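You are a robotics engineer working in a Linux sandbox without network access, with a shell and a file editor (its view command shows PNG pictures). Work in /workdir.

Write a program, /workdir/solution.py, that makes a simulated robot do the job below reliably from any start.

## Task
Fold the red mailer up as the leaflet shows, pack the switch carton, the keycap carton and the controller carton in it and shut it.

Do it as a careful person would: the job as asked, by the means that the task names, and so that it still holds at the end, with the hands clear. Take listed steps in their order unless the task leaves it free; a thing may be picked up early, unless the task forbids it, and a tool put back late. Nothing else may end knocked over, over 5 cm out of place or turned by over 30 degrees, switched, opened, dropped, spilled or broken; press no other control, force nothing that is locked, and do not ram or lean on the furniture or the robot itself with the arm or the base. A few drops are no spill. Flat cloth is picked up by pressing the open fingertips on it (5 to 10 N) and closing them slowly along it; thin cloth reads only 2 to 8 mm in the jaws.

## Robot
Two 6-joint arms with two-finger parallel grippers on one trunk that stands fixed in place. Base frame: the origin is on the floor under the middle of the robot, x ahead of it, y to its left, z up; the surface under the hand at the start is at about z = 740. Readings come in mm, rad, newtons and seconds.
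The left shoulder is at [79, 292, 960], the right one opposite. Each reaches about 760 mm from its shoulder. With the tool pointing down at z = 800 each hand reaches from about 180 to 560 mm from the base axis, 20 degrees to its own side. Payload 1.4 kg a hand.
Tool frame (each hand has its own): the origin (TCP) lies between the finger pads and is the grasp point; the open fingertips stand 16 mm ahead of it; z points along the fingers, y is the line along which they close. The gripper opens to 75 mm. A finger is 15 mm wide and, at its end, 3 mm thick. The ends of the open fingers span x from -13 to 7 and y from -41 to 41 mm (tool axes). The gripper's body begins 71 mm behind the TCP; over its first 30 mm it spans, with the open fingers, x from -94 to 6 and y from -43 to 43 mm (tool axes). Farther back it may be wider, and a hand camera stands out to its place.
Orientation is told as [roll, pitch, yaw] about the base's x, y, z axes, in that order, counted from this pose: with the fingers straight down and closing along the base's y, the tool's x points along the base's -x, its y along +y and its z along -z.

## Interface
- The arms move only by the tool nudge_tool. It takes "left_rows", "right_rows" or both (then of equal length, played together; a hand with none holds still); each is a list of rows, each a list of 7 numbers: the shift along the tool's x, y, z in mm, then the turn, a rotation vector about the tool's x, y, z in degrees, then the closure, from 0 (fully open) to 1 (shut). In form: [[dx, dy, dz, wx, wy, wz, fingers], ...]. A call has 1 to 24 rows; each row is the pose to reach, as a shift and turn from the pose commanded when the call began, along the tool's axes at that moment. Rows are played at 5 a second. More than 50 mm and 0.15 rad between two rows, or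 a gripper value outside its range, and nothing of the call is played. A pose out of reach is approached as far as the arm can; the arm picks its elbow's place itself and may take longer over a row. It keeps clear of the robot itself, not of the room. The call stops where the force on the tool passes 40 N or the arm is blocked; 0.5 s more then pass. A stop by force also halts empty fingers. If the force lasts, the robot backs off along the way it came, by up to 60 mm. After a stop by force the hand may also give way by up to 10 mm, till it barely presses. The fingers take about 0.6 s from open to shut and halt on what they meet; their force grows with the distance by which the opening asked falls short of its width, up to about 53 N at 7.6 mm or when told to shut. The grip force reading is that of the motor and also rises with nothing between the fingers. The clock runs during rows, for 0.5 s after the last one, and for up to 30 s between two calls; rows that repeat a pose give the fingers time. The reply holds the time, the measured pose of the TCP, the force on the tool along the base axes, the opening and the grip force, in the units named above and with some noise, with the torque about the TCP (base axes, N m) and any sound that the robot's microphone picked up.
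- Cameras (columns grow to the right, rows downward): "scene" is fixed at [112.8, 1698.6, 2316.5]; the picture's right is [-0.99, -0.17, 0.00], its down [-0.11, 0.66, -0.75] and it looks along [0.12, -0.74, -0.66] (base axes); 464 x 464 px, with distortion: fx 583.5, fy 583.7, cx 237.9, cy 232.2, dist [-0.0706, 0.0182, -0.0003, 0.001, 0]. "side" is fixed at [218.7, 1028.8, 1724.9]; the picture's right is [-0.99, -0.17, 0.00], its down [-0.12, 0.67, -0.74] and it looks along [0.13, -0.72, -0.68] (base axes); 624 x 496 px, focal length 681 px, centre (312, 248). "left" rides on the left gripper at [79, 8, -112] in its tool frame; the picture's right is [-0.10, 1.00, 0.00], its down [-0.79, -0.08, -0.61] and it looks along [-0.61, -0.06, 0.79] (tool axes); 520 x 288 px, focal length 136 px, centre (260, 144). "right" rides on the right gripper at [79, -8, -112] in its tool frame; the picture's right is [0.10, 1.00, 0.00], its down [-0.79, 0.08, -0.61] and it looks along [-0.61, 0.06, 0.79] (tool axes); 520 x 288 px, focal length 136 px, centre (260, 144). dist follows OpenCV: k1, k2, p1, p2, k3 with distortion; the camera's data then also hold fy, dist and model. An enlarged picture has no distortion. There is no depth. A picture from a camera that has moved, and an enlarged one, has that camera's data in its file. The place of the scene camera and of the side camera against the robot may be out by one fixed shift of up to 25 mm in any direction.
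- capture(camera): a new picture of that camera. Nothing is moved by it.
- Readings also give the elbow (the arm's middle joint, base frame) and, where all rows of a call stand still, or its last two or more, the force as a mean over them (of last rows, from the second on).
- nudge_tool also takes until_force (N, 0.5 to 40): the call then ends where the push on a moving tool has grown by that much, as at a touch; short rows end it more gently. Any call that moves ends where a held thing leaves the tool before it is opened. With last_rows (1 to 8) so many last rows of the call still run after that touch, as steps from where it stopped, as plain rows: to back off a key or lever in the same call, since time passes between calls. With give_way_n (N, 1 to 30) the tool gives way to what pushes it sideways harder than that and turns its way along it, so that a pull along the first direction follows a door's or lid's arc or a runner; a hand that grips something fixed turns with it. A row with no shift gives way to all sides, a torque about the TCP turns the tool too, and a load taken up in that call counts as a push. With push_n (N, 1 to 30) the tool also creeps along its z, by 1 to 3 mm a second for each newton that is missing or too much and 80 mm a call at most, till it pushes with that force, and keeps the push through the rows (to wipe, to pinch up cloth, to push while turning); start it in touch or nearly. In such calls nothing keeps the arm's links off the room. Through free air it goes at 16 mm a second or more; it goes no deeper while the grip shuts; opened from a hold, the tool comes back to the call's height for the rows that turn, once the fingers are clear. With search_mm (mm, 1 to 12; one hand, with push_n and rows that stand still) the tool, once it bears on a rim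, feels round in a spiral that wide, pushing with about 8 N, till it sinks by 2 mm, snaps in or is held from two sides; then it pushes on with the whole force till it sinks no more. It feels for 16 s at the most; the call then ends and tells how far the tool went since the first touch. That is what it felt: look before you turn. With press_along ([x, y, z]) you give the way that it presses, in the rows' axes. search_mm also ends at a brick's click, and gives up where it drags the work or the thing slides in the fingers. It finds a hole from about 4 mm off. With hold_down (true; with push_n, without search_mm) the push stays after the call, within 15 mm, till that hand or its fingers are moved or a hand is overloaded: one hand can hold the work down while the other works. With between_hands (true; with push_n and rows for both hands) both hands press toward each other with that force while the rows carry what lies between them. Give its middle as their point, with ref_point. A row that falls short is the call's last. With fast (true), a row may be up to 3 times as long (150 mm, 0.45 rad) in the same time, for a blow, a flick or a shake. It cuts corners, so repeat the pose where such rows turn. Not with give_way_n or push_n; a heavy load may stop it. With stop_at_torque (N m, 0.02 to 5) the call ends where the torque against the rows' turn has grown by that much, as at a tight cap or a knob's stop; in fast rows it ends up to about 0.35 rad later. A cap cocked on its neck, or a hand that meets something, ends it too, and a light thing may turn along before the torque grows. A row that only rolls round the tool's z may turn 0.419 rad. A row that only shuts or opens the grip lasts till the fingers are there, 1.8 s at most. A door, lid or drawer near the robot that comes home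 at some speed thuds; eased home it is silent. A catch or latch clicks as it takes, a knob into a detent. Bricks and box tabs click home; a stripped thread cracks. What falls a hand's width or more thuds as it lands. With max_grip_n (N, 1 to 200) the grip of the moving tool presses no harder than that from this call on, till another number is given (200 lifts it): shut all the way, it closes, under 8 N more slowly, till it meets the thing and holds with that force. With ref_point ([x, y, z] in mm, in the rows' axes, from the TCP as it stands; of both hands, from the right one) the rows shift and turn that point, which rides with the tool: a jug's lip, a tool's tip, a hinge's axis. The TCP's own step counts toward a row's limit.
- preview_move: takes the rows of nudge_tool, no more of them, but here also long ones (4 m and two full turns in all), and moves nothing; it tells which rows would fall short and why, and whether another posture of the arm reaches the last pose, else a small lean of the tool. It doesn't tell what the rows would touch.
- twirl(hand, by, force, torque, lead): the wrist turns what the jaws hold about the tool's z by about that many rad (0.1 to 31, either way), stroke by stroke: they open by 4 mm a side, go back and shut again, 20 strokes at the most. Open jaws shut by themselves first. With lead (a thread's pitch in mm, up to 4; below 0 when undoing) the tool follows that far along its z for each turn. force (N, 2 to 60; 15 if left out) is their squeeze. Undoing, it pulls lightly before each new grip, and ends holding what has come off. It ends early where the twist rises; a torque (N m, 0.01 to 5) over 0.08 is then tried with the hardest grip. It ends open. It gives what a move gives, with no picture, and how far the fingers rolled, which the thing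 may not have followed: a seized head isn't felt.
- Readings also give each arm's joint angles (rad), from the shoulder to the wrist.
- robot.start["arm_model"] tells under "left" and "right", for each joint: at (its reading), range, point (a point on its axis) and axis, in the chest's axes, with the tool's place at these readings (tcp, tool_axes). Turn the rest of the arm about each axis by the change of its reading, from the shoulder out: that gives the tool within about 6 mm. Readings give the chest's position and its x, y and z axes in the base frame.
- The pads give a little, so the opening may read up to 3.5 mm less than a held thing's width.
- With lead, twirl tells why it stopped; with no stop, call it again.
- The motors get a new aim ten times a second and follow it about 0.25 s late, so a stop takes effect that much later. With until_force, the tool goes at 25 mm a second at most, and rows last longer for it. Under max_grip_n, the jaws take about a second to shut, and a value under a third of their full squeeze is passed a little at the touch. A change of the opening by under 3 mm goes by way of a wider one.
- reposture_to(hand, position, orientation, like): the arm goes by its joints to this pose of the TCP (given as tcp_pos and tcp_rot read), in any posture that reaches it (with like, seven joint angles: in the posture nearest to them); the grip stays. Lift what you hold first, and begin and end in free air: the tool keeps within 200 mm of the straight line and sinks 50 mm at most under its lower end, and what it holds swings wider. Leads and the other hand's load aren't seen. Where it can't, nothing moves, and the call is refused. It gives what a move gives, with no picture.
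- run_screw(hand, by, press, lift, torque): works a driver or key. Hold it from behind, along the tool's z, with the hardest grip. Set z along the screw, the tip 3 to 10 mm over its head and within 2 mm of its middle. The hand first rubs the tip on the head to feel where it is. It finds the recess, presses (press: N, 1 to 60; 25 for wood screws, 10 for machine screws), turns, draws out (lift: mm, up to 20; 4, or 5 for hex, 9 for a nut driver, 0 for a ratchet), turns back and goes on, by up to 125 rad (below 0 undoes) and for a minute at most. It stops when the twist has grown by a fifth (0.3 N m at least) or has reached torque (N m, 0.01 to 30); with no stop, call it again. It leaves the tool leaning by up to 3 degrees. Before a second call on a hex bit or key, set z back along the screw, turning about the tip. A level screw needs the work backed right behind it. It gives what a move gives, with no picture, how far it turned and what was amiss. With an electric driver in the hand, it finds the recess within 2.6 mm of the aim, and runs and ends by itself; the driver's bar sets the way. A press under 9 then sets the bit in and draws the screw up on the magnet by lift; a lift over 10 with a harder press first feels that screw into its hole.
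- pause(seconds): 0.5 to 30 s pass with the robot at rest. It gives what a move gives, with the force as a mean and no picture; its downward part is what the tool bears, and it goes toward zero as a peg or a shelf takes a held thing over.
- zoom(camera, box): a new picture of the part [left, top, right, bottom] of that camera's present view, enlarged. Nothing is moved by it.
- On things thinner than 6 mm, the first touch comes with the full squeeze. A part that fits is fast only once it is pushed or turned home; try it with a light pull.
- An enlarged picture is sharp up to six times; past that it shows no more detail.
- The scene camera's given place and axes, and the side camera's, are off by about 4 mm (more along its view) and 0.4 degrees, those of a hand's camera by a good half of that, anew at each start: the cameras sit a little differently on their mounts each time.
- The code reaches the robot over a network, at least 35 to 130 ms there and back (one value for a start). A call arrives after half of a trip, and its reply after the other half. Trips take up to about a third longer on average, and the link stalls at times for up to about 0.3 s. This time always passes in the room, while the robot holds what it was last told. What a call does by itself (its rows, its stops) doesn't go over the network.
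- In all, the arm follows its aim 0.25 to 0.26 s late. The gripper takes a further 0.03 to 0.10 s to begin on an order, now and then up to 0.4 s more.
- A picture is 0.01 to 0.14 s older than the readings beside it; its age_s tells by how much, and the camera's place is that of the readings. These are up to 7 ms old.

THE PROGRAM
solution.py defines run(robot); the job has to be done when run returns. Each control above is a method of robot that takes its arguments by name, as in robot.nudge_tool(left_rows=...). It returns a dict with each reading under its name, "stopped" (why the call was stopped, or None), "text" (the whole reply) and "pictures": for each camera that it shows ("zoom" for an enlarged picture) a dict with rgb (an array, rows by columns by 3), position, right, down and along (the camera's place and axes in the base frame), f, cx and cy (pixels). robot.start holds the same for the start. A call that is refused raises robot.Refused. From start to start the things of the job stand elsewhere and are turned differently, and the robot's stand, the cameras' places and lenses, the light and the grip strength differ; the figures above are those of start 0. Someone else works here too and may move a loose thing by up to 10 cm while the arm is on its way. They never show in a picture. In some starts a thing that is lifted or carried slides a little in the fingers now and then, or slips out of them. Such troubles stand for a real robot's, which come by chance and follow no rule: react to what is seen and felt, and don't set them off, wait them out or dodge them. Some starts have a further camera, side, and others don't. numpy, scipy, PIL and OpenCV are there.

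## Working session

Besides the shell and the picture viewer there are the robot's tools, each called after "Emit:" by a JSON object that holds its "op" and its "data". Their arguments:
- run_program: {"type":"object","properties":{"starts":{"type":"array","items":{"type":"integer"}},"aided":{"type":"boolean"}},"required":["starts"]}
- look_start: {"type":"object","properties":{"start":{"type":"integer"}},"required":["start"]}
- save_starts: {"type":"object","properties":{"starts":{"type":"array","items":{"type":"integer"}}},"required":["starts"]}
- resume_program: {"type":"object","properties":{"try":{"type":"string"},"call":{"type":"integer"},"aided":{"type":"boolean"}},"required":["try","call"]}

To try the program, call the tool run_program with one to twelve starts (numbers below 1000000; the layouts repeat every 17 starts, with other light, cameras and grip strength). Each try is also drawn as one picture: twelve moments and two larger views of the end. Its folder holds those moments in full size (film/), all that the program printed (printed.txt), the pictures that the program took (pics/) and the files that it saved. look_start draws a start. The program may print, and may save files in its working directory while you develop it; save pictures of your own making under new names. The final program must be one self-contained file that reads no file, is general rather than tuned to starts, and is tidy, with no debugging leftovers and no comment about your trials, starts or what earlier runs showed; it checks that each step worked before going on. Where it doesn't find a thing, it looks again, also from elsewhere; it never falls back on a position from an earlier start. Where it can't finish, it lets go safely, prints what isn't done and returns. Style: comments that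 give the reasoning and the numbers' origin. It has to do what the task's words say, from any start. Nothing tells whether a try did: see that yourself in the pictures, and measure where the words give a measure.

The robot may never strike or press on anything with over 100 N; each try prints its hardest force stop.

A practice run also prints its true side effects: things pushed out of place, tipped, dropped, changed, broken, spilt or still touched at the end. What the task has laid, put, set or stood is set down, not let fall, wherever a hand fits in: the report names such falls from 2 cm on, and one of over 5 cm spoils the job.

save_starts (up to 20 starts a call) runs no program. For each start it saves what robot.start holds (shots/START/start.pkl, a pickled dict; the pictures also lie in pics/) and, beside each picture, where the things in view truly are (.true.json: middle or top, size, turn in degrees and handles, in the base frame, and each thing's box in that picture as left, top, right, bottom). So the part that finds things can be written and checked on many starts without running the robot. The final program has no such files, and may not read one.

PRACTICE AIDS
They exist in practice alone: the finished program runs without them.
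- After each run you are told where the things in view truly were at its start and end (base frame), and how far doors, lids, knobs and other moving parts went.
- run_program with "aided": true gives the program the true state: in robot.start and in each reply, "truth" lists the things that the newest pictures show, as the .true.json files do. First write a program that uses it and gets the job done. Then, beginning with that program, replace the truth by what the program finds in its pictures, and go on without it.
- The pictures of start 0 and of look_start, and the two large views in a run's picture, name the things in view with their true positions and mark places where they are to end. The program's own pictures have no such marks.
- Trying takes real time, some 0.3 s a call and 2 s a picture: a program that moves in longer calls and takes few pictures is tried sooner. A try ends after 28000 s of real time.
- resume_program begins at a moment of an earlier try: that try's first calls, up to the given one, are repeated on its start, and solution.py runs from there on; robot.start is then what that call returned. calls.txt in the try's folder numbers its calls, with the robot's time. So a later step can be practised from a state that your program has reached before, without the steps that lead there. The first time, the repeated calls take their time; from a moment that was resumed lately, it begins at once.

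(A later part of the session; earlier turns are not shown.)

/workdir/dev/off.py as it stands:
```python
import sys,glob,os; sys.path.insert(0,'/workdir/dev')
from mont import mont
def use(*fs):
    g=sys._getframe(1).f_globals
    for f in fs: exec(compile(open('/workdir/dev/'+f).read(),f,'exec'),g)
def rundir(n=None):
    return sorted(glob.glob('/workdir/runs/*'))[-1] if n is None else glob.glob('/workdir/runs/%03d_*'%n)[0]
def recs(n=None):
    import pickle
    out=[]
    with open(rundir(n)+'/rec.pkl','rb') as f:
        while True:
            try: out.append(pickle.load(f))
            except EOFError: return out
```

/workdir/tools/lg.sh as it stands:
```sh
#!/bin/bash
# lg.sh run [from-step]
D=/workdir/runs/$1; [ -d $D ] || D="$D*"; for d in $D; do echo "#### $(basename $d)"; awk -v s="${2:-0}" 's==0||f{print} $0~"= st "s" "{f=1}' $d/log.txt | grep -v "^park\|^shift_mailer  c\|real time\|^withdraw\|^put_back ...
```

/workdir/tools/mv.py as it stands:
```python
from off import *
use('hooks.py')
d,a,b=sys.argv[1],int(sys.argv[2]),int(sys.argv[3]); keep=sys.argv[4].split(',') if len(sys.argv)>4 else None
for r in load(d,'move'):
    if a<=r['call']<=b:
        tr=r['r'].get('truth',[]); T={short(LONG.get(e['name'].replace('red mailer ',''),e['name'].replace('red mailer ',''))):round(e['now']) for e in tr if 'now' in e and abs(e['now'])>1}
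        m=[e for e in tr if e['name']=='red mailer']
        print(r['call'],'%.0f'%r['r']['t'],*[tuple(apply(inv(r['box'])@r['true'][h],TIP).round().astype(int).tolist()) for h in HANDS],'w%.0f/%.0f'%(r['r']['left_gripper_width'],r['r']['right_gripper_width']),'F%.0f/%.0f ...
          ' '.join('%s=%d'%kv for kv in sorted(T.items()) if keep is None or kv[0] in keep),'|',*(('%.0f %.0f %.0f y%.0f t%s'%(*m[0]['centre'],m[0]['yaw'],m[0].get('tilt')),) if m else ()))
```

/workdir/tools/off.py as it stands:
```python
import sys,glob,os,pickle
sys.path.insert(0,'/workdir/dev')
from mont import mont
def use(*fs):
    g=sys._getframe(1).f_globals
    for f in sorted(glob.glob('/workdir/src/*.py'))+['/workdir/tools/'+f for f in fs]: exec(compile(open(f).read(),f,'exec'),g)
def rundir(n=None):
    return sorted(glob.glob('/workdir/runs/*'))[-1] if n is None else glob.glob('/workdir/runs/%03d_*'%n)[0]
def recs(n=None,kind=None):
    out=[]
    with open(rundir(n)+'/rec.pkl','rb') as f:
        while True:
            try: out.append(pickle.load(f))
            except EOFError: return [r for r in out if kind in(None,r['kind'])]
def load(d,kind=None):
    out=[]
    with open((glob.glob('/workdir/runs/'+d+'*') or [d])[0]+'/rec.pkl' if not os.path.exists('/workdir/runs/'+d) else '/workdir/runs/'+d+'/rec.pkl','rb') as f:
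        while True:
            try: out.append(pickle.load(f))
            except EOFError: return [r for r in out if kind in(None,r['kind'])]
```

```bash
cd /workdir; cat src/a_base.py src/b_arm.py
```

```text
"""Fold the red mailer, pack the three cartons in it and shut it.

The mailer is a roll-end tray with a hinged lid. The program keeps a model of it (its place on the
table and the angle of every crease), fits that model to the pictures of the two hand cameras before
and after each step, and repeats a step whose result it does not see. The arms are soft, so every
waypoint names the force that the finger is to exert there and the command is laid beyond the
waypoint by as much as the joints give under that force.

Units are mm, N and N mm; angles are degrees, except joint angles and rotation vectors (rad).
"""
from collections import namedtuple
from contextlib import suppress
from copy import copy
from functools import partial
from itertools import product

import cv2
import numpy as np
from scipy.optimize import least_squares
from scipy.spatial.transform import Rotation

HANDS = ('left', 'right')
OTHER = {'left': 'right', 'right': 'left'}
SIDE = {'left': -1, 'right': 1}
TABLE = 740.0
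ZERO = np.zeros(3)


class Trouble(Exception):
    """A move or a step did not go as planned."""


# ---------------------------------------------------------------------------------------- geometry

def sin(degrees):
    return np.sin(np.radians(degrees))


def cos(degrees):
    return np.cos(np.radians(degrees))


def unit(v):
    return np.asarray(v, float) / np.linalg.norm(v)


def rotation(vector):
    return cv2.Rodrigues(np.asarray(vector, float))[0]


def rotation_vector(R):
    return Rotation.from_matrix(R).as_rotvec()


def rx(degrees):
    return rotation([np.radians(degrees), 0, 0])


def ry(degrees):
    return rotation([0, np.radians(degrees), 0])


def rz(degrees):
    return rotation([0, 0, np.radians(degrees)])


def pose(place=ZERO, R=np.eye(3)):
    T = np.eye(4)
    T[:3, :3], T[:3, 3] = R, place
    return T


def inv(T):
    return pose(-T[:3, :3].T @ T[:3, 3], T[:3, :3].T)


def apply(T, points):
    return np.asarray(points, float) @ T[:3, :3].T + T[:3, 3]


def about(point, R):
    """The turn R about an axis through a point."""
    return pose(point - R @ point, R)


def twist(x):
    return pose(x[:3], rotation(x[3:]))


def difference(A, B):
    """Shift and rotation vector that lead from pose B to pose A."""
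    return np.r_[A[:3, 3] - B[:3, 3], rotation_vector(A[:3, :3] @ B[:3, :3].T)]


def blend(A, B, share):
    step = share * difference(B, A)
    return pose(A[:3, 3] + step[:3], rotation(step[3:]) @ A[:3, :3])


def on_table(x, y, yaw):
    return pose([x, y, TABLE], rz(yaw))


def yaw_of(T):
    return np.degrees(np.arctan2(T[1, 0], T[0, 0]))


def wrapped(degrees):
    return (degrees + 180) % 360 - 180


def near(A, B, shift, turn):
    """Whether two poses on the table differ by less than a shift and a turn."""
    return np.linalg.norm((A - B)[:2, 3]) < shift and abs(wrapped(yaw_of(A) - yaw_of(B))) < turn


# -------------------------------------------------------------------------------------------- arms

TOOL_DOWN = np.diag([-1.0, 1.0, -1.0])      # the attitude from which the readings count
TIP = np.array([1.0, 0.0, 16.0])            # middle of the shut fingers' flat end, tool frame
FULL_GAP = 75.0
JOINTS = [0, 1, 3, 4, 5, 6]                 # the third joint of the readings never moves
# Measured on the arms: how far friction leaves each joint behind its command (rad), and the
# joints' spring rates (N m per rad).
STICK = np.array([0.003, 0.0065, 0.005, 0.004, 0.004, 0.004])
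SPRING = np.array([80.0, 80.0, 80.0, 10.0, 10.0, 10.0])
# An arm's errors, as their usual value and spread: for each joint an offset, a bend per N m of
# weight and a backlash; then the tool's pose on the wrist and the arm's pose on the trunk.
ERROR_MEAN = np.r_[np.zeros(6), 0, 0.001, 0, 0.006, 0.006, 0, 0, 0, 0, [0.001] * 3, np.zeros(12)]
ERROR_SPREAD = np.r_[np.radians([0.5, 0.7, 0.7, 1.4, 1.4, 1.4]), 0.0005, 0.001, 0.001, 0.004, 0.004, 0.003,
                     [0.001] * 6, [0.7] * 3, np.radians([0.25] * 3), [2.0] * 3, np.radians([0.7, 0.7, 0.2])]
BACKLASH_TORQUE = np.array([1, 1, 1, 0.05, 0.03, 0.01])     # N m that take a joint's play up


def read_pose(reply, hand):
    return pose(reply[hand + '_tcp_pos'], Rotation.from_euler('xyz', reply[hand + '_tcp_rot']).as_matrix() @ TOOL_DOWN)


def camera_pose(picture):
    axes = np.c_[picture['right'], picture['down'], picture['along']]
    return pose(picture['position'], Rotation.from_matrix(axes).as_matrix())


class Chain:
    """The joints of one arm as robot.start describes them."""

    def __init__(self, model, chest):
        self.at = np.array(model['at'])[JOINTS]
        self.low, self.high = np.array(model['range'])[JOINTS].T
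        self.points = np.array(model['point'])[JOINTS] + chest
        self.axes = np.array([unit(a) for a in np.array(model['axis'])[JOINTS]])
        self.tool = pose(model['tcp'] + chest, Rotation.from_matrix(np.transpose(model['tool_axes'])).as_matrix())

    def forward(self, q):
        """The tool's pose, its Jacobian and the places of the joints."""
        R, shift, places, axes = np.eye(3), ZERO, np.zeros((6, 3)), np.zeros((6, 3))
        for i in range(6):
            places[i], axes[i] = R @ self.points[i] + shift, R @ self.axes[i]
            R = R @ rotation(self.axes[i] * (q[i] - self.at[i]))
            shift = places[i] - R @ self.points[i]
        T = pose(shift, R) @ self.tool
        return T, np.r_[np.cross(axes, T[:3, 3] - places).T, axes.T], places

    def inverse(self, T, q):
        """The joint angles near q for a tool pose, and by how much they miss it (1 rad as 200 mm)."""
        weight = np.array([1, 1, 1, 200, 200, 200.0])
        for _ in range(40):
            reached, J, _ = self.forward(q)
            miss, J = difference(T, reached) * weight, J * weight[:, None]
            if np.linalg.norm(miss) < 0.05:
                break
            step = np.linalg.solve(J.T @ J + 25 * np.eye(6), J.T @ miss)
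            q = np.clip(q + step * min(1, 0.4 / np.abs(step).max()), self.low, self.high)
        return q, np.linalg.norm(miss)


class Arm:
    """Where a soft arm truly is for its readings, and what to command to bring it somewhere."""

    def __init__(self, hand, start):
        self.chain = Chain(start['arm_model'][hand], np.array(start['chest position']))
        self.errors = ERROR_MEAN
        self.q = self.chain.at
        self.camera = inv(read_pose(start, hand)) @ camera_pose(start['pictures'][hand])
        self.gap = FULL_GAP
        self.settle(read_pose(start, hand))

    def settle(self, command):
        """Take the present pose as the aim, as the robot does after a stop."""
        self.command, self.aim, self.load = command, self.true_pose(), np.zeros(6)
        self.q_aim, self.trailing = self.q, np.zeros(6)

    def weight_torque(self, q):
        """N m on each joint, for upper arm, forearm, wrist and gripper of 1.5, 1, 0.8 and 0.9 kg."""
        T, J, at = self.chain.forward(q)
        links = ((1, 1.5, (at[1] + at[2]) / 2), (2, 1.0, (at[2] + at[3]) / 2),
                 (3, 0.8, at[4]), (5, 0.9, (2 * at[5] + T[:3, 3]) / 3))
        return np.array([sum(kg * np.cross(middle - at[i], [0, 0, -0.00981]) @ J[3:, i]
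                             for joint, kg, middle in links if joint >= i) for i in range(6)])

    @staticmethod
    def bend(errors, torque):
        return errors[:6] + errors[6:12] * torque + errors[12:18] * np.tanh(torque / BACKLASH_TORQUE)

    def mount(self, errors):
        return pose(self.chain.points[0]) @ twist(errors[24:]) @ pose(-self.chain.points[0])

    def pose_with(self, errors, q, torque):
        return self.mount(errors) @ self.chain.forward(q + self.bend(errors, torque))[0] @ twist(errors[18:24])

    def true_pose(self, q=None):
        q = self.q if q is None else q
        return self.pose_with(self.errors, q, self.weight_torque(q))

    def tip(self):
        return apply(self.true_pose(), TIP)

    def readings_for(self, T, guess):
        wanted = inv(self.mount(self.errors)) @ T @ inv(twist(self.errors[18:24]))
        q, miss = self.chain.inverse(wanted, guess + self.errors[:6])
        return q - self.bend(self.errors, self.weight_torque(q)), miss

    def plan(self, T, load):
        """The command that brings the tool truly to T while it exerts a force and a moment at TIP."""
        q, miss = self.readings_for(T, self.q_aim)
        if miss > 2:
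            raise Trouble('a pose is out of reach')
        tool, J, _ = self.chain.forward(q)
        at_tip = np.r_[J[:3] + np.cross(J[3:].T, tool[:3, :3] @ TIP).T, J[3:]]
        self.trailing = np.clip(self.trailing + (q - self.q_aim) / 0.004, -1, 1)
        self.aim, self.load, self.q_aim = T, load, q
        self.command = self.chain.forward(q + at_tip.T @ load / 1000 / SPRING + STICK * self.trailing)[0]
        return self.command


# A waypoint: the tool's point `part` goes to `place` with the attitude `turn` and exerts `force`
# there; `gap` is the opening (None: as before) and `also` holds further pairs of force and part.
# Waypoints are written for the right hand in the mailer's frame and mirrored for the left hand.
Way = namedtuple('Way', 'place turn force part gap also', defaults=(ZERO, TIP, None, ()))
Row = namedtuple('Row', 'pose load gap')
# The frame of a mailer that lies square in front of the robot, with its origin under the trunk.
AHEAD = on_table(0, 0, -90)


def held(lean=0, pitch=0, yaw=0):
    """The right hand's attitude. All 0: fingers down, their wide back toward the lid, closing along u.

    lean tips the wrist outward, pitch tips it toward the robot, yaw turns the fingers' back inward.
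    """
    return ry(lean) @ rx(pitch) @ rz(yaw) @ np.array([[0, -1, 0], [-1, 0, 0], [0, 0, -1.0]])


def shifted(way, shift, force=ZERO):
    return way._replace(place=np.add(way.place, shift), force=force, also=())


class Rig:
    """The robot, and what is known of the things in front of it."""

    def __init__(self, robot):
        self.robot = robot
        self.arm = {hand: Arm(hand, robot.start) for hand in HANDS}
        self.box = AHEAD        # the mailer's frame
        self.fold = {}          # crease angles; those not named are flat
        self.cartons = {}       # name -> pose of each carton that is not packed yet
        self.doubted = []       # places where a carton was sought in vain
        self.packed = set()     # the cartons that were set down in the tray
        self.carrying = None    # how the carton in the fingers was taken
        self.shots = []         # the pictures of the last look
        self.clicked = False
        self.read(robot.start)

    def read(self, reply):
        if 'left_tcp_pos' in reply:
            self.reply = reply
            for hand, arm in self.arm.items():
                arm.q = np.array(reply[hand + '_joint angles'])[JOINTS]
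        self.clicked |= 'click' in reply['text']
        return reply

    def call(self, control, **arguments):
        try:
            return self.read(getattr(self.robot, control)(**arguments))
        except self.robot.Refused as refusal:
            raise Trouble(f'{control} was refused: {refusal}') from refusal

    def width(self, hand):
        return self.reply[hand + '_gripper_width']

    def lag(self, hand):
        """How far the fingertips stay behind their aim, along the axes of that hand's waypoints."""
        return (apply(self.arm[hand].aim, TIP) - self.arm[hand].tip()) @ self.box[:3, :3] * [SIDE[hand], 1, 1]

    def resolve(self, hand, way, frame=None):
        """A waypoint as the TCP's pose in the base frame and the force and moment at TIP."""
        frame = self.box if frame is None else frame
        M, Y = frame[:3, :3] @ np.diag([SIDE[hand], 1, 1]), np.diag([1, SIDE[hand], 1])
        R = M @ way.turn @ Y
        load = sum(np.r_[M @ force, np.cross(R @ Y @ (part - TIP), M @ force)]
                   for force, part in ((way.force, way.part), *way.also))
        return Row(pose(frame[:3, 3] + M @ way.place - R @ Y @ way.part, R), load, way.gap)

    def legs(self, hand, ways, frame=None):
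        """For each waypoint the rows that lead to it: 35 mm, 0.11 rad, 3 N or 12 mm of opening a row."""
        arm = self.arm[hand]
        last, legs = Row(arm.aim, arm.load, arm.gap), []
        for way in ways:
            goal = way if isinstance(way, Row) else self.resolve(hand, way, frame)
            goal = goal._replace(gap=last.gap if goal.gap is None else goal.gap)
            step = difference(goal.pose, last.pose)
            effort = np.linalg.norm((goal.load - last.load) * [1, 1, 0.6, 0.005, 0.005, 0.005])
            count = int(np.ceil(max(1, np.linalg.norm(step[:3]) / 35 + effort / 3,
                                    np.linalg.norm(step[3:]) / 0.11 + effort / 4, abs(goal.gap - last.gap) / 12)))
            legs.append([Row(blend(last.pose, goal.pose, s), last.load + s * (goal.load - last.load),
                             last.gap + s * (goal.gap - last.gap)) for s in np.arange(1, count + 1) / count])
            last = goal
        return legs

    def move(self, hand, *ways, **options):
        self.move_both({hand: ways}, **options)

    def mirror(self, *ways, **options):
        self.move_both({hand: ways for hand in HANDS}, **options)

    def move_both(self, ways, frame=None, in_step=False, **options):
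        """Each hand follows its waypoints; in step, they pass each pair of them at the same moment."""
        legs = {hand: self.legs(hand, ways[hand], frame) for hand in ways}
        if in_step:
            counts = [max(map(len, pair)) for pair in zip(*legs.values())]
            legs = {hand: [[leg[-(-(i + 1) * len(leg) // n) - 1] for i in range(n)] for leg, n in zip(legs[hand], counts)]
                    for hand in legs}
        self.play({hand: sum(legs[hand], []) for hand in legs}, **options)

    def swing(self, hand, way, frame=None):
        """Go through free air by the joints; near the end of the reach a straight line may leave it."""
        arm, goal = self.arm[hand], self.resolve(hand, way, frame)
        turns = arm.readings_for(goal.pose, arm.chain.at)[0] - arm.q_aim
        shares = np.linspace(0, 1, 2 + int(np.abs(turns).max() / 0.1))[1:-1]
        self.move(hand, *[goal._replace(pose=arm.true_pose(arm.q_aim + s * turns)) for s in shares], goal, goal)

    def grip(self, hands, gap, force=200, rows=4):
        """Set the opening where the hands stand; the squeeze stays limited to `force` from here on."""
        self.play({hand: [Row(self.arm[hand].aim, self.arm[hand].load, gap)] * rows for hand in hands}, max_grip_n=force)

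    def play(self, paths, **options):
        """Send rows to the robot. They are all planned first, so nothing moves if one is out of reach."""
        arms = {hand: copy(self.arm[hand]) for hand in paths}
        steps = []
        for i in range(max(map(len, paths.values()))):
            rows = {hand: path[min(i, len(path) - 1)] for hand, path in paths.items()}
            before = {hand: arm.command for hand, arm in arms.items()}
            jumps = np.array([difference(arm.plan(*rows[hand][:2]), before[hand]) for hand, arm in arms.items()])
            parts = 1 + int((np.linalg.norm(jumps.reshape(-1, 2, 3), axis=2) / [49, 0.147]).max())    # a row's limits
            steps += [{hand: (blend(before[hand], arm.command, (k + 1) / parts), rows[hand].gap)
                       for hand, arm in arms.items()} for k in range(parts)]
        for first in range(0, len(steps), 24):
            self.send(steps[first:first + 24], options)
        for hand, arm in arms.items():
            arm.q, arm.gap = self.arm[hand].q, paths[hand][-1].gap
            self.arm[hand] = arm

    def send(self, steps, options):
        arguments = {}
        for hand in steps[0]:
            moves = [(inv(self.arm[hand].command) @ step[hand][0], step[hand][1]) for step in steps]
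            arguments[hand + '_rows'] = [np.r_[T[:3, 3], np.degrees(rotation_vector(T[:3, :3])),
                                               np.clip(1 - gap / FULL_GAP, 0, 1)].tolist() for T, gap in moves]
        reply = self.call('nudge_tool', **arguments, **options)
        for hand, (command, gap) in steps[-1].items():
            self.arm[hand].command, self.arm[hand].gap = command, gap
        if reply['stopped'] or 'out of reach' in reply['text']:
            for hand, arm in self.arm.items():
                arm.settle(read_pose(reply, hand))
            raise Trouble(reply['stopped'] or 'a hand fell short of its pose')

    def resync(self, hand):
        """Rows count from the robot's own command, which a stop leaves some millimetres from the
        readings. A move to an absolute pose makes that command known again."""
        command = self.arm[hand].command
        self.call('reposture_to', hand=hand, position=command[:3, 3].tolist(), like=list(self.reply[hand + '_joint angles']),
                  orientation=Rotation.from_matrix(command[:3, :3] @ TOOL_DOWN).as_euler('xyz').tolist())

    def wait(self, seconds):
        self.call('pause', seconds=seconds)

    def shot(self, hand, box=None):
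        """A picture from a hand's camera, or an enlarged part of it."""
        if box is None:
            picture = self.call('capture', camera=hand)['pictures'][hand]
        else:
            picture = self.call('zoom', camera=hand, box=box)['pictures']['zoom']
        return Shot(picture, self.arm[hand].true_pose() @ self.arm[hand].camera)
```

```bash
cd /workdir; cat src/j_lid.py src/k_main.py src/i_pack.py
```

```text
# -------------------------------------------------------------------------------- shutting the lid
# `ajar` is the lid's angle over the tray. Tuck and wings spring back to about 50 degrees, so each of
# them has to be held while it goes in: the wings first, as they meet the walls first.

BESIDE_WING = Way((200, 10, 160), held(35, 0, 60), gap=45)
WALL_TOP = (90, -20, 62)        # a firm place on a finished side wall


def ajar_of(rig):
    return 180 - rig.fold['back'] - rig.fold.get('lid', 0)


def on_wing(fold, wing, down=0, slant=40, **rest):
    panel = panel_poses({**fold, 'right wing': wing})['right wing']
    return pinching(panel, (119, 170, CARD / 2), slant, force=(0, 0, -down), **rest)


def fold_tuck(rig):
    """Take the tuck from its side and turn it square, while the left hand steadies the lid by its wing."""
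    start, wing = rig.fold.get('tuck', 0), rig.fold.get('left wing', 0)

    def bent(tuck, share):
        # The lid is drawn back to 98 degrees meanwhile, so that its own crease does not take a set.
        return {**rig.fold, 'tuck': tuck, 'lid': rig.fold.get('lid', 0) - share * (98 - ajar_of(rig))}

    def on_tuck(tuck, share, **rest):
        # Toward the end the wrist stays a little high, which keeps it off its limit.
        return pinching(panel_poses(bent(tuck, share))['tuck'], (57, 234, CARD / 2), 15, lean=90 + 4 * (tuck / 93) ** 2,
                        force=(0, share, 0), **rest)

    rig.move_both({'right': [Way((200, 20, 190), held(40, 0, 60), gap=45), *[on_tuck(start, 0, out=out) for out in (75, 35, 0)]],
                   'left': [BESIDE_WING, *[on_wing(rig.fold, wing, out=out) for out in (55, 25, 0)]]})
    rig.grip(HANDS, 0, 40)
    for steps in (np.linspace((start, 0), (93, 1), 7)[1:], [(93, 1)] * 10, ((72, 0.5), (52, 0))):
        rig.move_both({'right': [on_tuck(*step) for step in steps],
                       'left': [on_wing(bent(*step), wing, 3) for step in steps]}, in_step=True)
    rig.move_both({'right': [on_tuck(52, 0, out=out, gap=22) for out in (0, 35, 75)],
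                   'left': [on_wing(rig.fold, wing, out=out, gap=22) for out in (0, 25, 55)]}, max_grip_n=200)
    rig.fold['tuck'] = 50


def on_lid(ajar, force, above=0, pitch=0, gap=0):
    """The far finger on the lid."""
    return Way(on_panel({'back': 90, 'lid': 90 - ajar}, 'lid', (5, 178.6, 0)) + [0, 0, above], rx(pitch) @ held(40, 0, 90),
               rx(-ajar) @ [0, 0, -force], (4, -gap / 2, 16), gap)


def lead_wings_in(rig):
    """Take both wings by their tips, turn them square and draw the lid down till the side walls hold them.

    The walls catch the wings at 62 degrees. The left hand then takes the lid over: it lays its fingers
    across the tuck's crease and presses the lid on to 40 degrees, where the wings' friction keeps it.
    """
    start, leaning = ajar_of(rig), rig.fold['back']
    wings = {hand: rig.fold.get(f'{hand} wing', 0) for hand in HANDS}

    def carried(ajar, wing=91, down=0, **rest):
        # Below 64 degrees the hands cannot turn with the lid, as their cameras would meet the table.
        back = np.interp(ajar, [start - 20, start], [90, leaning])
        return on_wing({'back': back, 'lid': 180 - ajar - back}, wing, down, 40 + max(0, 64 - ajar), **rest)

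    def on_ridge(ajar, force=0, above=0):
        return Way(on_panel({'back': 90, 'lid': 90 - ajar}, 'tuck', (40, 209.6, CARD / 2)) + [0, 0, 3 + above],
                   rz(40) @ held(0, 70), (0, -0.2 * force, -force), (6, 0, -8))

    let_go = [carried(49, out=out, gap=14) for out in (0, 18, 36)] + [Way((135, -55, 135), rz(20) @ held(0, 55), gap=0)]
    rig.move_both({hand: [BESIDE_WING, *[carried(start, wings[hand], out=out) for out in (55, 25, 0)]] for hand in HANDS})
    rig.grip(HANDS, 0, 35)
    rig.move_both({hand: [carried(*step, 2) for step in np.linspace((start, wings[hand]), (max(start, 82), 91), 6)[1:]]
                   for hand in HANDS}, in_step=True)
    rig.mirror(*[carried(ajar, down=3) for ajar in (80, 74, 69, 64)])
    rig.grip(HANDS, 0, 12, 2)
    rig.mirror(*[carried(ajar, down=4) for ajar in (59, 54, 50, 50)])
    # The wings now turn in the pinch, against its friction. What is left of the way is made up for at 0.8 N a millimetre.
    rig.move_both({hand: [carried(49, down=4 + np.clip(-0.8 * rig.lag(hand)[2], 0, 5))] * 2 for hand in HANDS})
    rig.move('left', *let_go, shifted(on_ridge(56), (70, -5, 45)), on_ridge(56, 0, 30), on_ridge(56, 0, 10),
             on_ridge(55, 1), on_ridge(53, 4))
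    rig.move('right', *let_go, max_grip_n=200)
    rig.move('left', *[on_ridge(ajar, 4) for ajar in (49, 45, 41, 40)])
    rig.wait(SETTLE)
    rig.move('left', on_ridge(40), on_ridge(42, 0, 15), on_ridge(42, 0, 40), shifted(on_ridge(42), (90, 10, 60)))
    rig.fold.update({'back': 90, 'lid': 46, 'left wing': 88, 'right wing': 88})


def squeezing(ajar, tuck, moment, above=0):
    """The open fingers astride the tuck's crease. Closing them folds the tuck under the lid; together
    they put `moment` on the lid's own crease."""
    on_tuck, on_lid = np.interp(tuck, [55, 118], [40, 33]), np.interp(tuck, [50, 110], [25, 31])
    poses, edge = panel_poses({'back': 90, 'lid': 90 - ajar, 'tuck': tuck}), PANELS['tuck'].at[1]
    far, near = apply(poses['lid'], (5, edge - on_lid, 0)), apply(poses['tuck'], (5, edge + on_tuck, 0))
    span, depth = far - near, edge - PANELS['lid'].at[1]
    tuck_force = 163 * np.clip((tuck - 52) / 41, 0, 1) / on_tuck
    lid_force = max(0, moment - tuck_force * (on_tuck + depth * cos(tuck))) / (depth - on_lid)
    turn = rx(np.degrees(np.arctan2(span[2], span[1]))) @ held(np.interp(tuck / 2 - ajar, [-30, 10], [58, 40]), 0, 90)
    return Way((far + near) / 2 + [0, 0, above], turn, -tuck_force * rx(tuck - ajar)[:, 2] - lid_force * rx(-ajar)[:, 2],
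               (4, 0, 16), np.linalg.norm(span))


def shut_lid(rig):
    """Fold the tuck under, lower it behind the front wall and press the lid home."""
    start, tuck, wall = ajar_of(rig), rig.fold['tuck'], (WALL_TOP, held(25, 12))
    rig.move_both({'left': [shifted(squeezing(start, tuck, 0), (110, -20, 60)), squeezing(start, tuck, 0, 35)],
                   'right': [Way((140, -25, 115), wall[1]), *land(*wall, 20)]})
    rig.move('left', squeezing(start, tuck, 0, 10), squeezing(start, tuck, 0, 2))
    # From 100 degrees on, the tuck's edge passes inside the front wall; it does so with the lid at 29.
    # The card's forces are not known well enough for that, so each stroke makes up for the last one's lag.
    lag = ZERO
    for step in (*np.linspace((start, tuck, 60), (43, 112, 140), 6)[1:], (43, 112, 140), (37, 112, 170),
                 (32, 112, 200), (27, 112, 220), (22, 110, 230), (21, 108, 230)):
        way = squeezing(*step)
        rig.move('left', way._replace(place=way.place + lag))
        lag = np.clip(rig.lag('left'), (-5, -25, -6), (5, 25, 8))
    rig.move('left', *[on_lid(*step) for step in ((21, 4, 0, 20, 48), (19, 4, 0, 5, 60), (10, 5, 0, 3, 60), (0, 6, 0, 0, 60), (-2, 7, 0, 0, 60))])
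    rig.wait(SETTLE)
    rig.move('left', *[on_lid(0, 0, above, 0, 60) for above in (0, 15, 40)])
    rig.move('right', *unpin(*wall))
    rig.fold.update(back=90, lid=90, tuck=88)


# ---------------------------------------------------------------------------------------- the job

# `done` tells from the last look whether the step is needed; `ranges` bounds the creases that it moves;
# `place` is where the mailer has to lie for it.
Step = namedtuple('Step', 'title done act ranges place', defaults=(None,))
TRIES = 4
WORKPLACE = on_table(425, 0, -90)       # both hands reach all round the tray here


def recover(rig):
    if rig.carrying:
        put_back(rig)
    withdraw(rig)


def carry_out(rig, step, tries=TRIES):
    """Repeat a step till its result is seen."""
    for _ in range(tries):
        if step.done():
            return
        if step.place is not None and not near(rig.box, step.place, 16, 6):
            carry_out(rig, Step('bring the mailer to its place', lambda: near(rig.box, step.place, 10, 4),
                                partial(shift_mailer, rig, step.place), {}), 14)
        try:
            step.act()
        except Trouble as trouble:
            print(f'While trying to {step.title}: {trouble}')
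            recover(rig)
        look(rig, step.ranges)
    if not step.done():
        raise Trouble(f'could not {step.title}')


def plan(rig):
    """The steps in the leaflet's order, each with its test."""
    def past(least, *names):
        return lambda: all(rig.fold.get(name, 0) >= least for name in names)

    lid = {'back': (0, 96), 'lid': (-8, 16), 'right wing': (0, 24)}
    walls = {'front': (48, 96), 'back': (48, 96), 'lid': (-8, 8)}
    flaps = {'tuck': (0, 96), 'left wing': (0, 96), 'right wing': (0, 96)}
    for name in SIZES:
        yield Step(f'put the {name} carton aside', partial(parked, rig, name), partial(park, rig, name), {})
    # The flat lid reaches far, so the blank lies as near as the table's edge allows: it has lain that near before.
    nearest = apply(rig.box, RIM)[:, 0].min()
    yield Step('lift the back wall', past(55, 'back'), partial(lift_back, rig), lid,
               on_table(np.clip(nearest + 55, 290, 370), -20, -90))
    yield Step('lift the front wall', past(14, 'front'), partial(start_front, rig), {**lid, 'front': (0, 40)}, WORKPLACE)
    yield Step('raise the front wall', past(77, 'front'), partial(raise_front, rig), {**walls, 'front': (0, 96)}, WORKPLACE)
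    yield Step('raise the back wall', past(76, 'back'), partial(raise_back, rig), walls, WORKPLACE)
    for hand in ('right', 'left'):
        ears = f'{hand} front ear', f'{hand} back ear'
        yield Step(f'fold the {hand} ears in', past(74, *ears), partial(fold_ears, rig, hand),
                   {**walls, **dict.fromkeys(ears, (0, 96))}, WORKPLACE)
    for hand in ('right', 'left'):
        yield Step(f'roll the {hand} side wall', partial(side_stands, rig, hand), partial(roll_side, rig, hand),
                   {**walls, **{f'{hand} {name}': (0, 104) for name in ('outer', 'top', 'inner')}}, WORKPLACE)
    for name in BERTHS:
        yield Step(f'pack the {name} carton', partial(in_tray, rig, name), partial(pack, rig, name), {}, WORKPLACE)
    yield Step('fold the tuck', past(40, 'tuck'), partial(fold_tuck, rig), {**flaps, 'lid': (-8, 16)}, WORKPLACE)
    wings = 'left wing', 'right wing'
    yield Step('lead the wings in', lambda: past(78, *wings)() and ajar_of(rig) < 58, partial(lead_wings_in, rig),
               {'lid': (0, 96), **flaps})
    yield Step('shut the lid', lambda: past(78, 'tuck', *wings)() and ajar_of(rig) < 7, partial(shut_lid, rig),
               {'lid': (0, 96), **flaps})


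def get_bearings(rig):
    for _ in range(TRIES):
        try:
            calibrate(rig)
            survey(rig, SIZES)
            return
        except Trouble as trouble:
            print(f'While looking round: {trouble}')
    raise Trouble('the mailer was not found')


def run(robot):
    rig, steps = Rig(robot), None
    try:
        get_bearings(rig)
        steps = list(plan(rig))
        while steps:
            carry_out(rig, steps[0])
            steps.pop(0)
        print('The mailer is folded, packed and shut.')
    except Trouble as trouble:
        print(f'Stopped: {trouble}. Not done:', '; '.join(step.title for step in steps) if steps else 'the whole job')
        with suppress(Trouble):
            recover(rig)
# ----------------------------------------------------------------------------------------- packing
# Where across the tray each carton goes. The thick fingers fit between the side walls only within
# 40 mm of the middle, or within 55 mm if they lean 12 degrees toward it. The last carton needs a gap
# of 48 mm for itself and the fingers; this leaves it 62, and 14 mm on each side for the wings.

BERTHS = {'switch': -51, 'keycap': 50, 'controller': -1}
PACKING_PITCH = 25      # keeps the fingers' back off the lid and their front off the front wall


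def pack(rig, name):
    """Set a carton down in the tray, lengthwise, and clear of where the tuck and the wings will come."""
    hand = pick(rig, name, [PACKING_PITCH]).hand
    berth = BERTHS[name] * SIDE[hand]
    lean = -12 * round(berth / 50)

    def over(u, above, v=5, lean=lean):
        return shifted(grip_on(PACKING_PITCH, lean, above), (u, v, 0))

    rig.move(hand, over(180, LOW, -20, 0))
    check_held(rig)
    rig.move(hand, over(150, HIGH, -20, 0), over(berth, HIGH, -10), over(berth, HIGH - 6), over(berth, HIGH - 6))
    check_held(rig)
    rig.move(hand, *[over(berth, above) for above in (50, 30, 15, 6, CARD, CARD)])
    if rig.lag(hand)[2] < -7:
        raise Trouble(f'the {name} carton caught on something')
    rig.grip([hand], rig.width(hand) + 7)
    del rig.cartons[name]
    rig.packed.add(name)
    rig.carrying = None
    rig.move(hand, over(berth, 30), over(berth, 70), over(berth, 85, -25), over(150, 95, -25, 0))


def in_tray(rig, name):
    """Whether a carton was set down there and a good part of its top is seen between the walls."""
    if name not in rig.packed:
        return False
    width, length, height = SIZES[name]
    u, v = np.meshgrid(np.arange(-84, 85, 2.0), np.arange(-48, 49, 2.0))
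    points = apply(rig.box, np.dstack([u, v, np.full_like(u, CARD + height)]))
    beside = apply(rig.box, np.dstack([u + 130 * np.sign(u), v, 0 * u]))
    seen = False
    for shot in rig.shots:
        bare = shot.at(shot.background, beside) > 0.9
        if bare.sum() > 100:
            table = np.log(np.median(shot.at(shot.rgb, beside)[bare], 0) + 3)
            seen = seen | (shot.at(carton_pixels(shot, name, table)[0], points) > 0.5)
    seen = cv2.morphologyEx(np.atleast_2d(seen).astype('u1'), cv2.MORPH_OPEN, np.ones((5, 5), 'u1'))
    return 4 * seen.sum() > 0.3 * width * length
```

```bash
cd /workdir; W=330 tools/lg.sh 093 | grep -v "^lead\|^shut" | cut -c1-260 | grep -i "####\|XX\|!!\|stopped\|trouble" 
```

```text
#### 093_start19
#### 093_start39
#### 093_start40
#### 093_start41
#### 093_start42
#### 093_start44
XX shut_lid  call 308 stopped in row 1 (left hand): the held thing left the tool;) > c319 [0.003 @446 3 -89 lid=45/43? tuck=57/58? lw=88/88 rw=97/88
#### 093_start46
XX shut_lid  call 309 stopped in row 1 (left hand): the held thing left the tool;) > c320 [0.003 @442 -4 -89 lid=44/42? tuck=59/60? lw=91/88 rw=93/88
#### 093_start49
```

```bash
cd /workdir; python3 tools/mv.py 093_start44 300 326 lid,tuck | cut -c1-220; python3 tools/mv.py 093_start46 301 315 lid,tuck | cut -c1-220;  python3 tools/mv.py 093_start49 296 312 lid,tuck | cut -c1-220; grep -n "^30[5-9]\b" runs/093_start44/calls.txt | cut -c1-400
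```

```text
300 604 (-3, -24, 166) (91, -16, 62) w63/0 F-0/22 lid=40 tuck=38 | 433 -10 741 y-88 t0
301 605 (-4, -25, 135) (91, -16, 62) w63/0 F0/22 lid=40 tuck=40 | 433 -10 741 y-88 t0
302 606 (-1, -28, 128) (90, -16, 62) w60/0 F1/22 lid=42 tuck=53 | 433 -9 741 y-88 t0
303 608 (-5, -27, 116) (91, -16, 62) w58/0 F0/22 lid=46 tuck=68 | 433 -9 741 y-88 t0
304 609 (-6, -25, 108) (91, -16, 62) w52/0 F2/22 lid=49 tuck=79 | 433 -9 741 y-88 t0
305 610 (-6, -20, 107) (90, -15, 62) w45/0 F2/22 lid=50 tuck=95 | 433 -9 741 y-88 t0
306 611 (-6, -21, 102) (90, -15, 62) w39/0 F3/22 lid=53 tuck=104 | 433 -9 741 y-88 t0
307 612 (-7, -20, 101) (90, -15, 62) w39/0 F2/22 lid=53 tuck=105 | 433 -9 741 y-88 t0
308 612 (-4, -25, 95) (87, -15, 65) w39/0 F1/0 lid=58 tuck=101 | 435 -9 741 y-88 t0
309 615 (-3, -25, 96) (88, -14, 64) w70/0 F0/0 lid=54 tuck=81 | 442 -11 741 y-92 t0
310 616 (-56, -41, 154) (88, -14, 64) w70/0 F-2/1 lid=43 tuck=58 | 441 -10 741 y-91 t0
311 617 (-56, -41, 154) (88, -14, 64) w70/0 F0/2 lid=43 tuck=58 | 442 -10 741 y-91 t0
312 618 (-56, -41, 154) (123, -31, 134) w70/0 F-0/-1 lid=43 tuck=58 | 442 -10 741 y-91 t0
313 624 (-244, -10, 149) (122, -31, 134) w70/0 F-1/-1 lid=43 tuck=58 | 442 -10 741 y-91 t0
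315 626 (-243, -9, 149) (240, -45, 151) w70/0 F-1/-0  | 442 -10 741 y-91 t0
317 630 (-243, -9, 149) (239, -45, 151) w0/0 F1/0  | 442 -10 741 y-91 t0
320 635 (-4, -28, 154) (92, -16, 62) w60/0 F0/21 lid=42 tuck=58 | 442 -10 741 y-91 t0
321 636 (-2, -29, 123) (92, -16, 62) w60/0 F1/22 lid=44 tuck=60 | 442 -10 741 y-91 t0
322 637 (-3, -27, 116) (92, -17, 62) w57/0 F1/23 lid=45 tuck=72 | 442 -10 741 y-91 t0
323 639 (-6, -24, 111) (92, -16, 62) w53/0 F2/22 lid=47 tuck=83 | 442 -10 741 y-91 t0
324 640 (-7, -20, 108) (92, -16, 62) w48/0 F1/21 lid=48 tuck=94 | 442 -10 741 y-91 t0
325 642 (-6, -19, 106) (92, -16, 62) w47/0 F3/21 lid=49 tuck=101 | 442 -10 741 y-91 t0
326 643 (-6, -20, 104) (92, -16, 62) w39/0 F3/22 lid=51 tuck=108 | 442 -10 741 y-91 t0
301 588 (-3, -24, 168) (93, -21, 58) w62/0 F0/18 lid=38 tuck=40 | 442 0 742 y-87 t0
302 589 (-3, -25, 136) (93, -21, 58) w62/0 F0/18 lid=38 tuck=40 | 442 0 742 y-87 t0
303 591 (-3, -29, 127) (93, -21, 58) w62/0 F1/18 lid=41 tuck=54 | 442 0 741 y-87 t0
304 592 (-3, -26, 119) (92, -21, 58) w56/0 F2/19 lid=42 tuck=70 | 442 0 741 y-87 t0
305 593 (-5, -24, 109) (93, -21, 57) w49/0 F3/20 lid=47 tuck=86 | 442 0 741 y-87 t0
306 594 (-5, -18, 108) (92, -21, 57) w49/0 F2/19 lid=48 tuck=97 | 442 0 741 y-88 t0
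307 596 (-5, -21, 101) (93, -21, 57) w38/0 F3/20 lid=52 tuck=108 | 442 0 741 y-88 t0
308 597 (-6, -19, 100) (93, -21, 57) w39/0 F4/20 lid=52 tuck=106 | 443 0 741 y-88 t0
309 598 (-3, -24, 97) (88, -16, 64) w39/0 F2/0 lid=54 tuck=108 | 443 0 741 y-88 t0
310 600 (-3, -21, 98) (89, -15, 64) w69/0 F2/0 lid=47 tuck=60 | 453 -1 741 y-89 t0
311 601 (-55, -40, 155) (89, -15, 64) w69/0 F-1/1 lid=43 tuck=60 | 452 0 741 y-88 t0
312 602 (-55, -40, 155) (89, -15, 64) w69/0 F1/1 lid=42 tuck=60 | 452 0 741 y-88 t0
313 603 (-55, -40, 155) (123, -36, 131) w69/0 F0/-1 lid=42 tuck=60 | 452 0 741 y-88 t0
314 608 (-242, -13, 149) (123, -36, 131) w69/0 F-1/-0 lid=42 tuck=60 | 452 0 741 y-88 t0
296 599 (-3, -28, 163) (90, -19, 58) w62/0 F1/19 lid=41 tuck=40 | 443 2 742 y-87 t0
297 600 (-4, -27, 132) (90, -19, 58) w62/0 F1/20 lid=41 tuck=41 | 443 2 741 y-87 t0
298 602 (-3, -30, 125) (90, -19, 58) w65/0 F1/19 lid=42 tuck=56 | 443 2 741 y-87 t0
299 603 (-4, -27, 116) (90, -19, 58) w56/0 F2/20 lid=45 tuck=70 | 443 2 741 y-87 t0
300 605 (-5, -24, 108) (90, -19, 58) w52/0 F1/19 lid=48 tuck=83 | 443 2 741 y-87 t0
301 606 (-6, -19, 105) (90, -19, 58) w45/0 F2/20 lid=48 tuck=98 | 443 2 741 y-87 t0
302 607 (-6, -18, 104) (90, -19, 58) w39/0 F2/20 lid=49 tuck=107 | 443 2 741 y-87 t0
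303 608 (-6, -19, 103) (90, -19, 58) w39/0 F2/20 lid=49 tuck=107 | 443 2 741 y-87 t0
304 609 (-6, -22, 96) (90, -19, 58) w39/0 F3/20 lid=54 tuck=110 | 443 2 741 y-87 t0
305 610 (-6, -24, 90) (90, -19, 58) w39/0 F3/19 lid=59 tuck=110 | 443 2 741 y-87 t0
306 611 (-6, -26, 82) (90, -19, 58) w39/0 F4/20 lid=64 tuck=110 | 443 2 741 y-87 t0
307 612 (-5, -26, 77) (90, -19, 58) w40/0 F2/18 lid=67 tuck=112 | 444 2 741 y-87 t0
308 613 (-6, -26, 77) (90, -19, 58) w41/0 F3/18 lid=66 tuck=116 | 444 2 741 y-87 t0
309 616 (-5, -42, 59) (90, -19, 58) w60/0 F6/20 lid=91 tuck=88 | 444 2 741 y-87 t0
311 622 (-4, -45, 104) (90, -19, 58) w60/0 F-2/19 lid=91 tuck=88 | 444 2 741 y-87 t0
312 625 (-4, -45, 104) (116, -31, 167) w60/0 F1/-1 lid=91 tuck=88 | 444 2 741 y-87 t0
305:305 609.8 s nudge_tool
306:306 610.7 s nudge_tool
307:307 611.5 s nudge_tool
308:308 612.5 s nudge_tool
309:309 614.7 s nudge_tool
```

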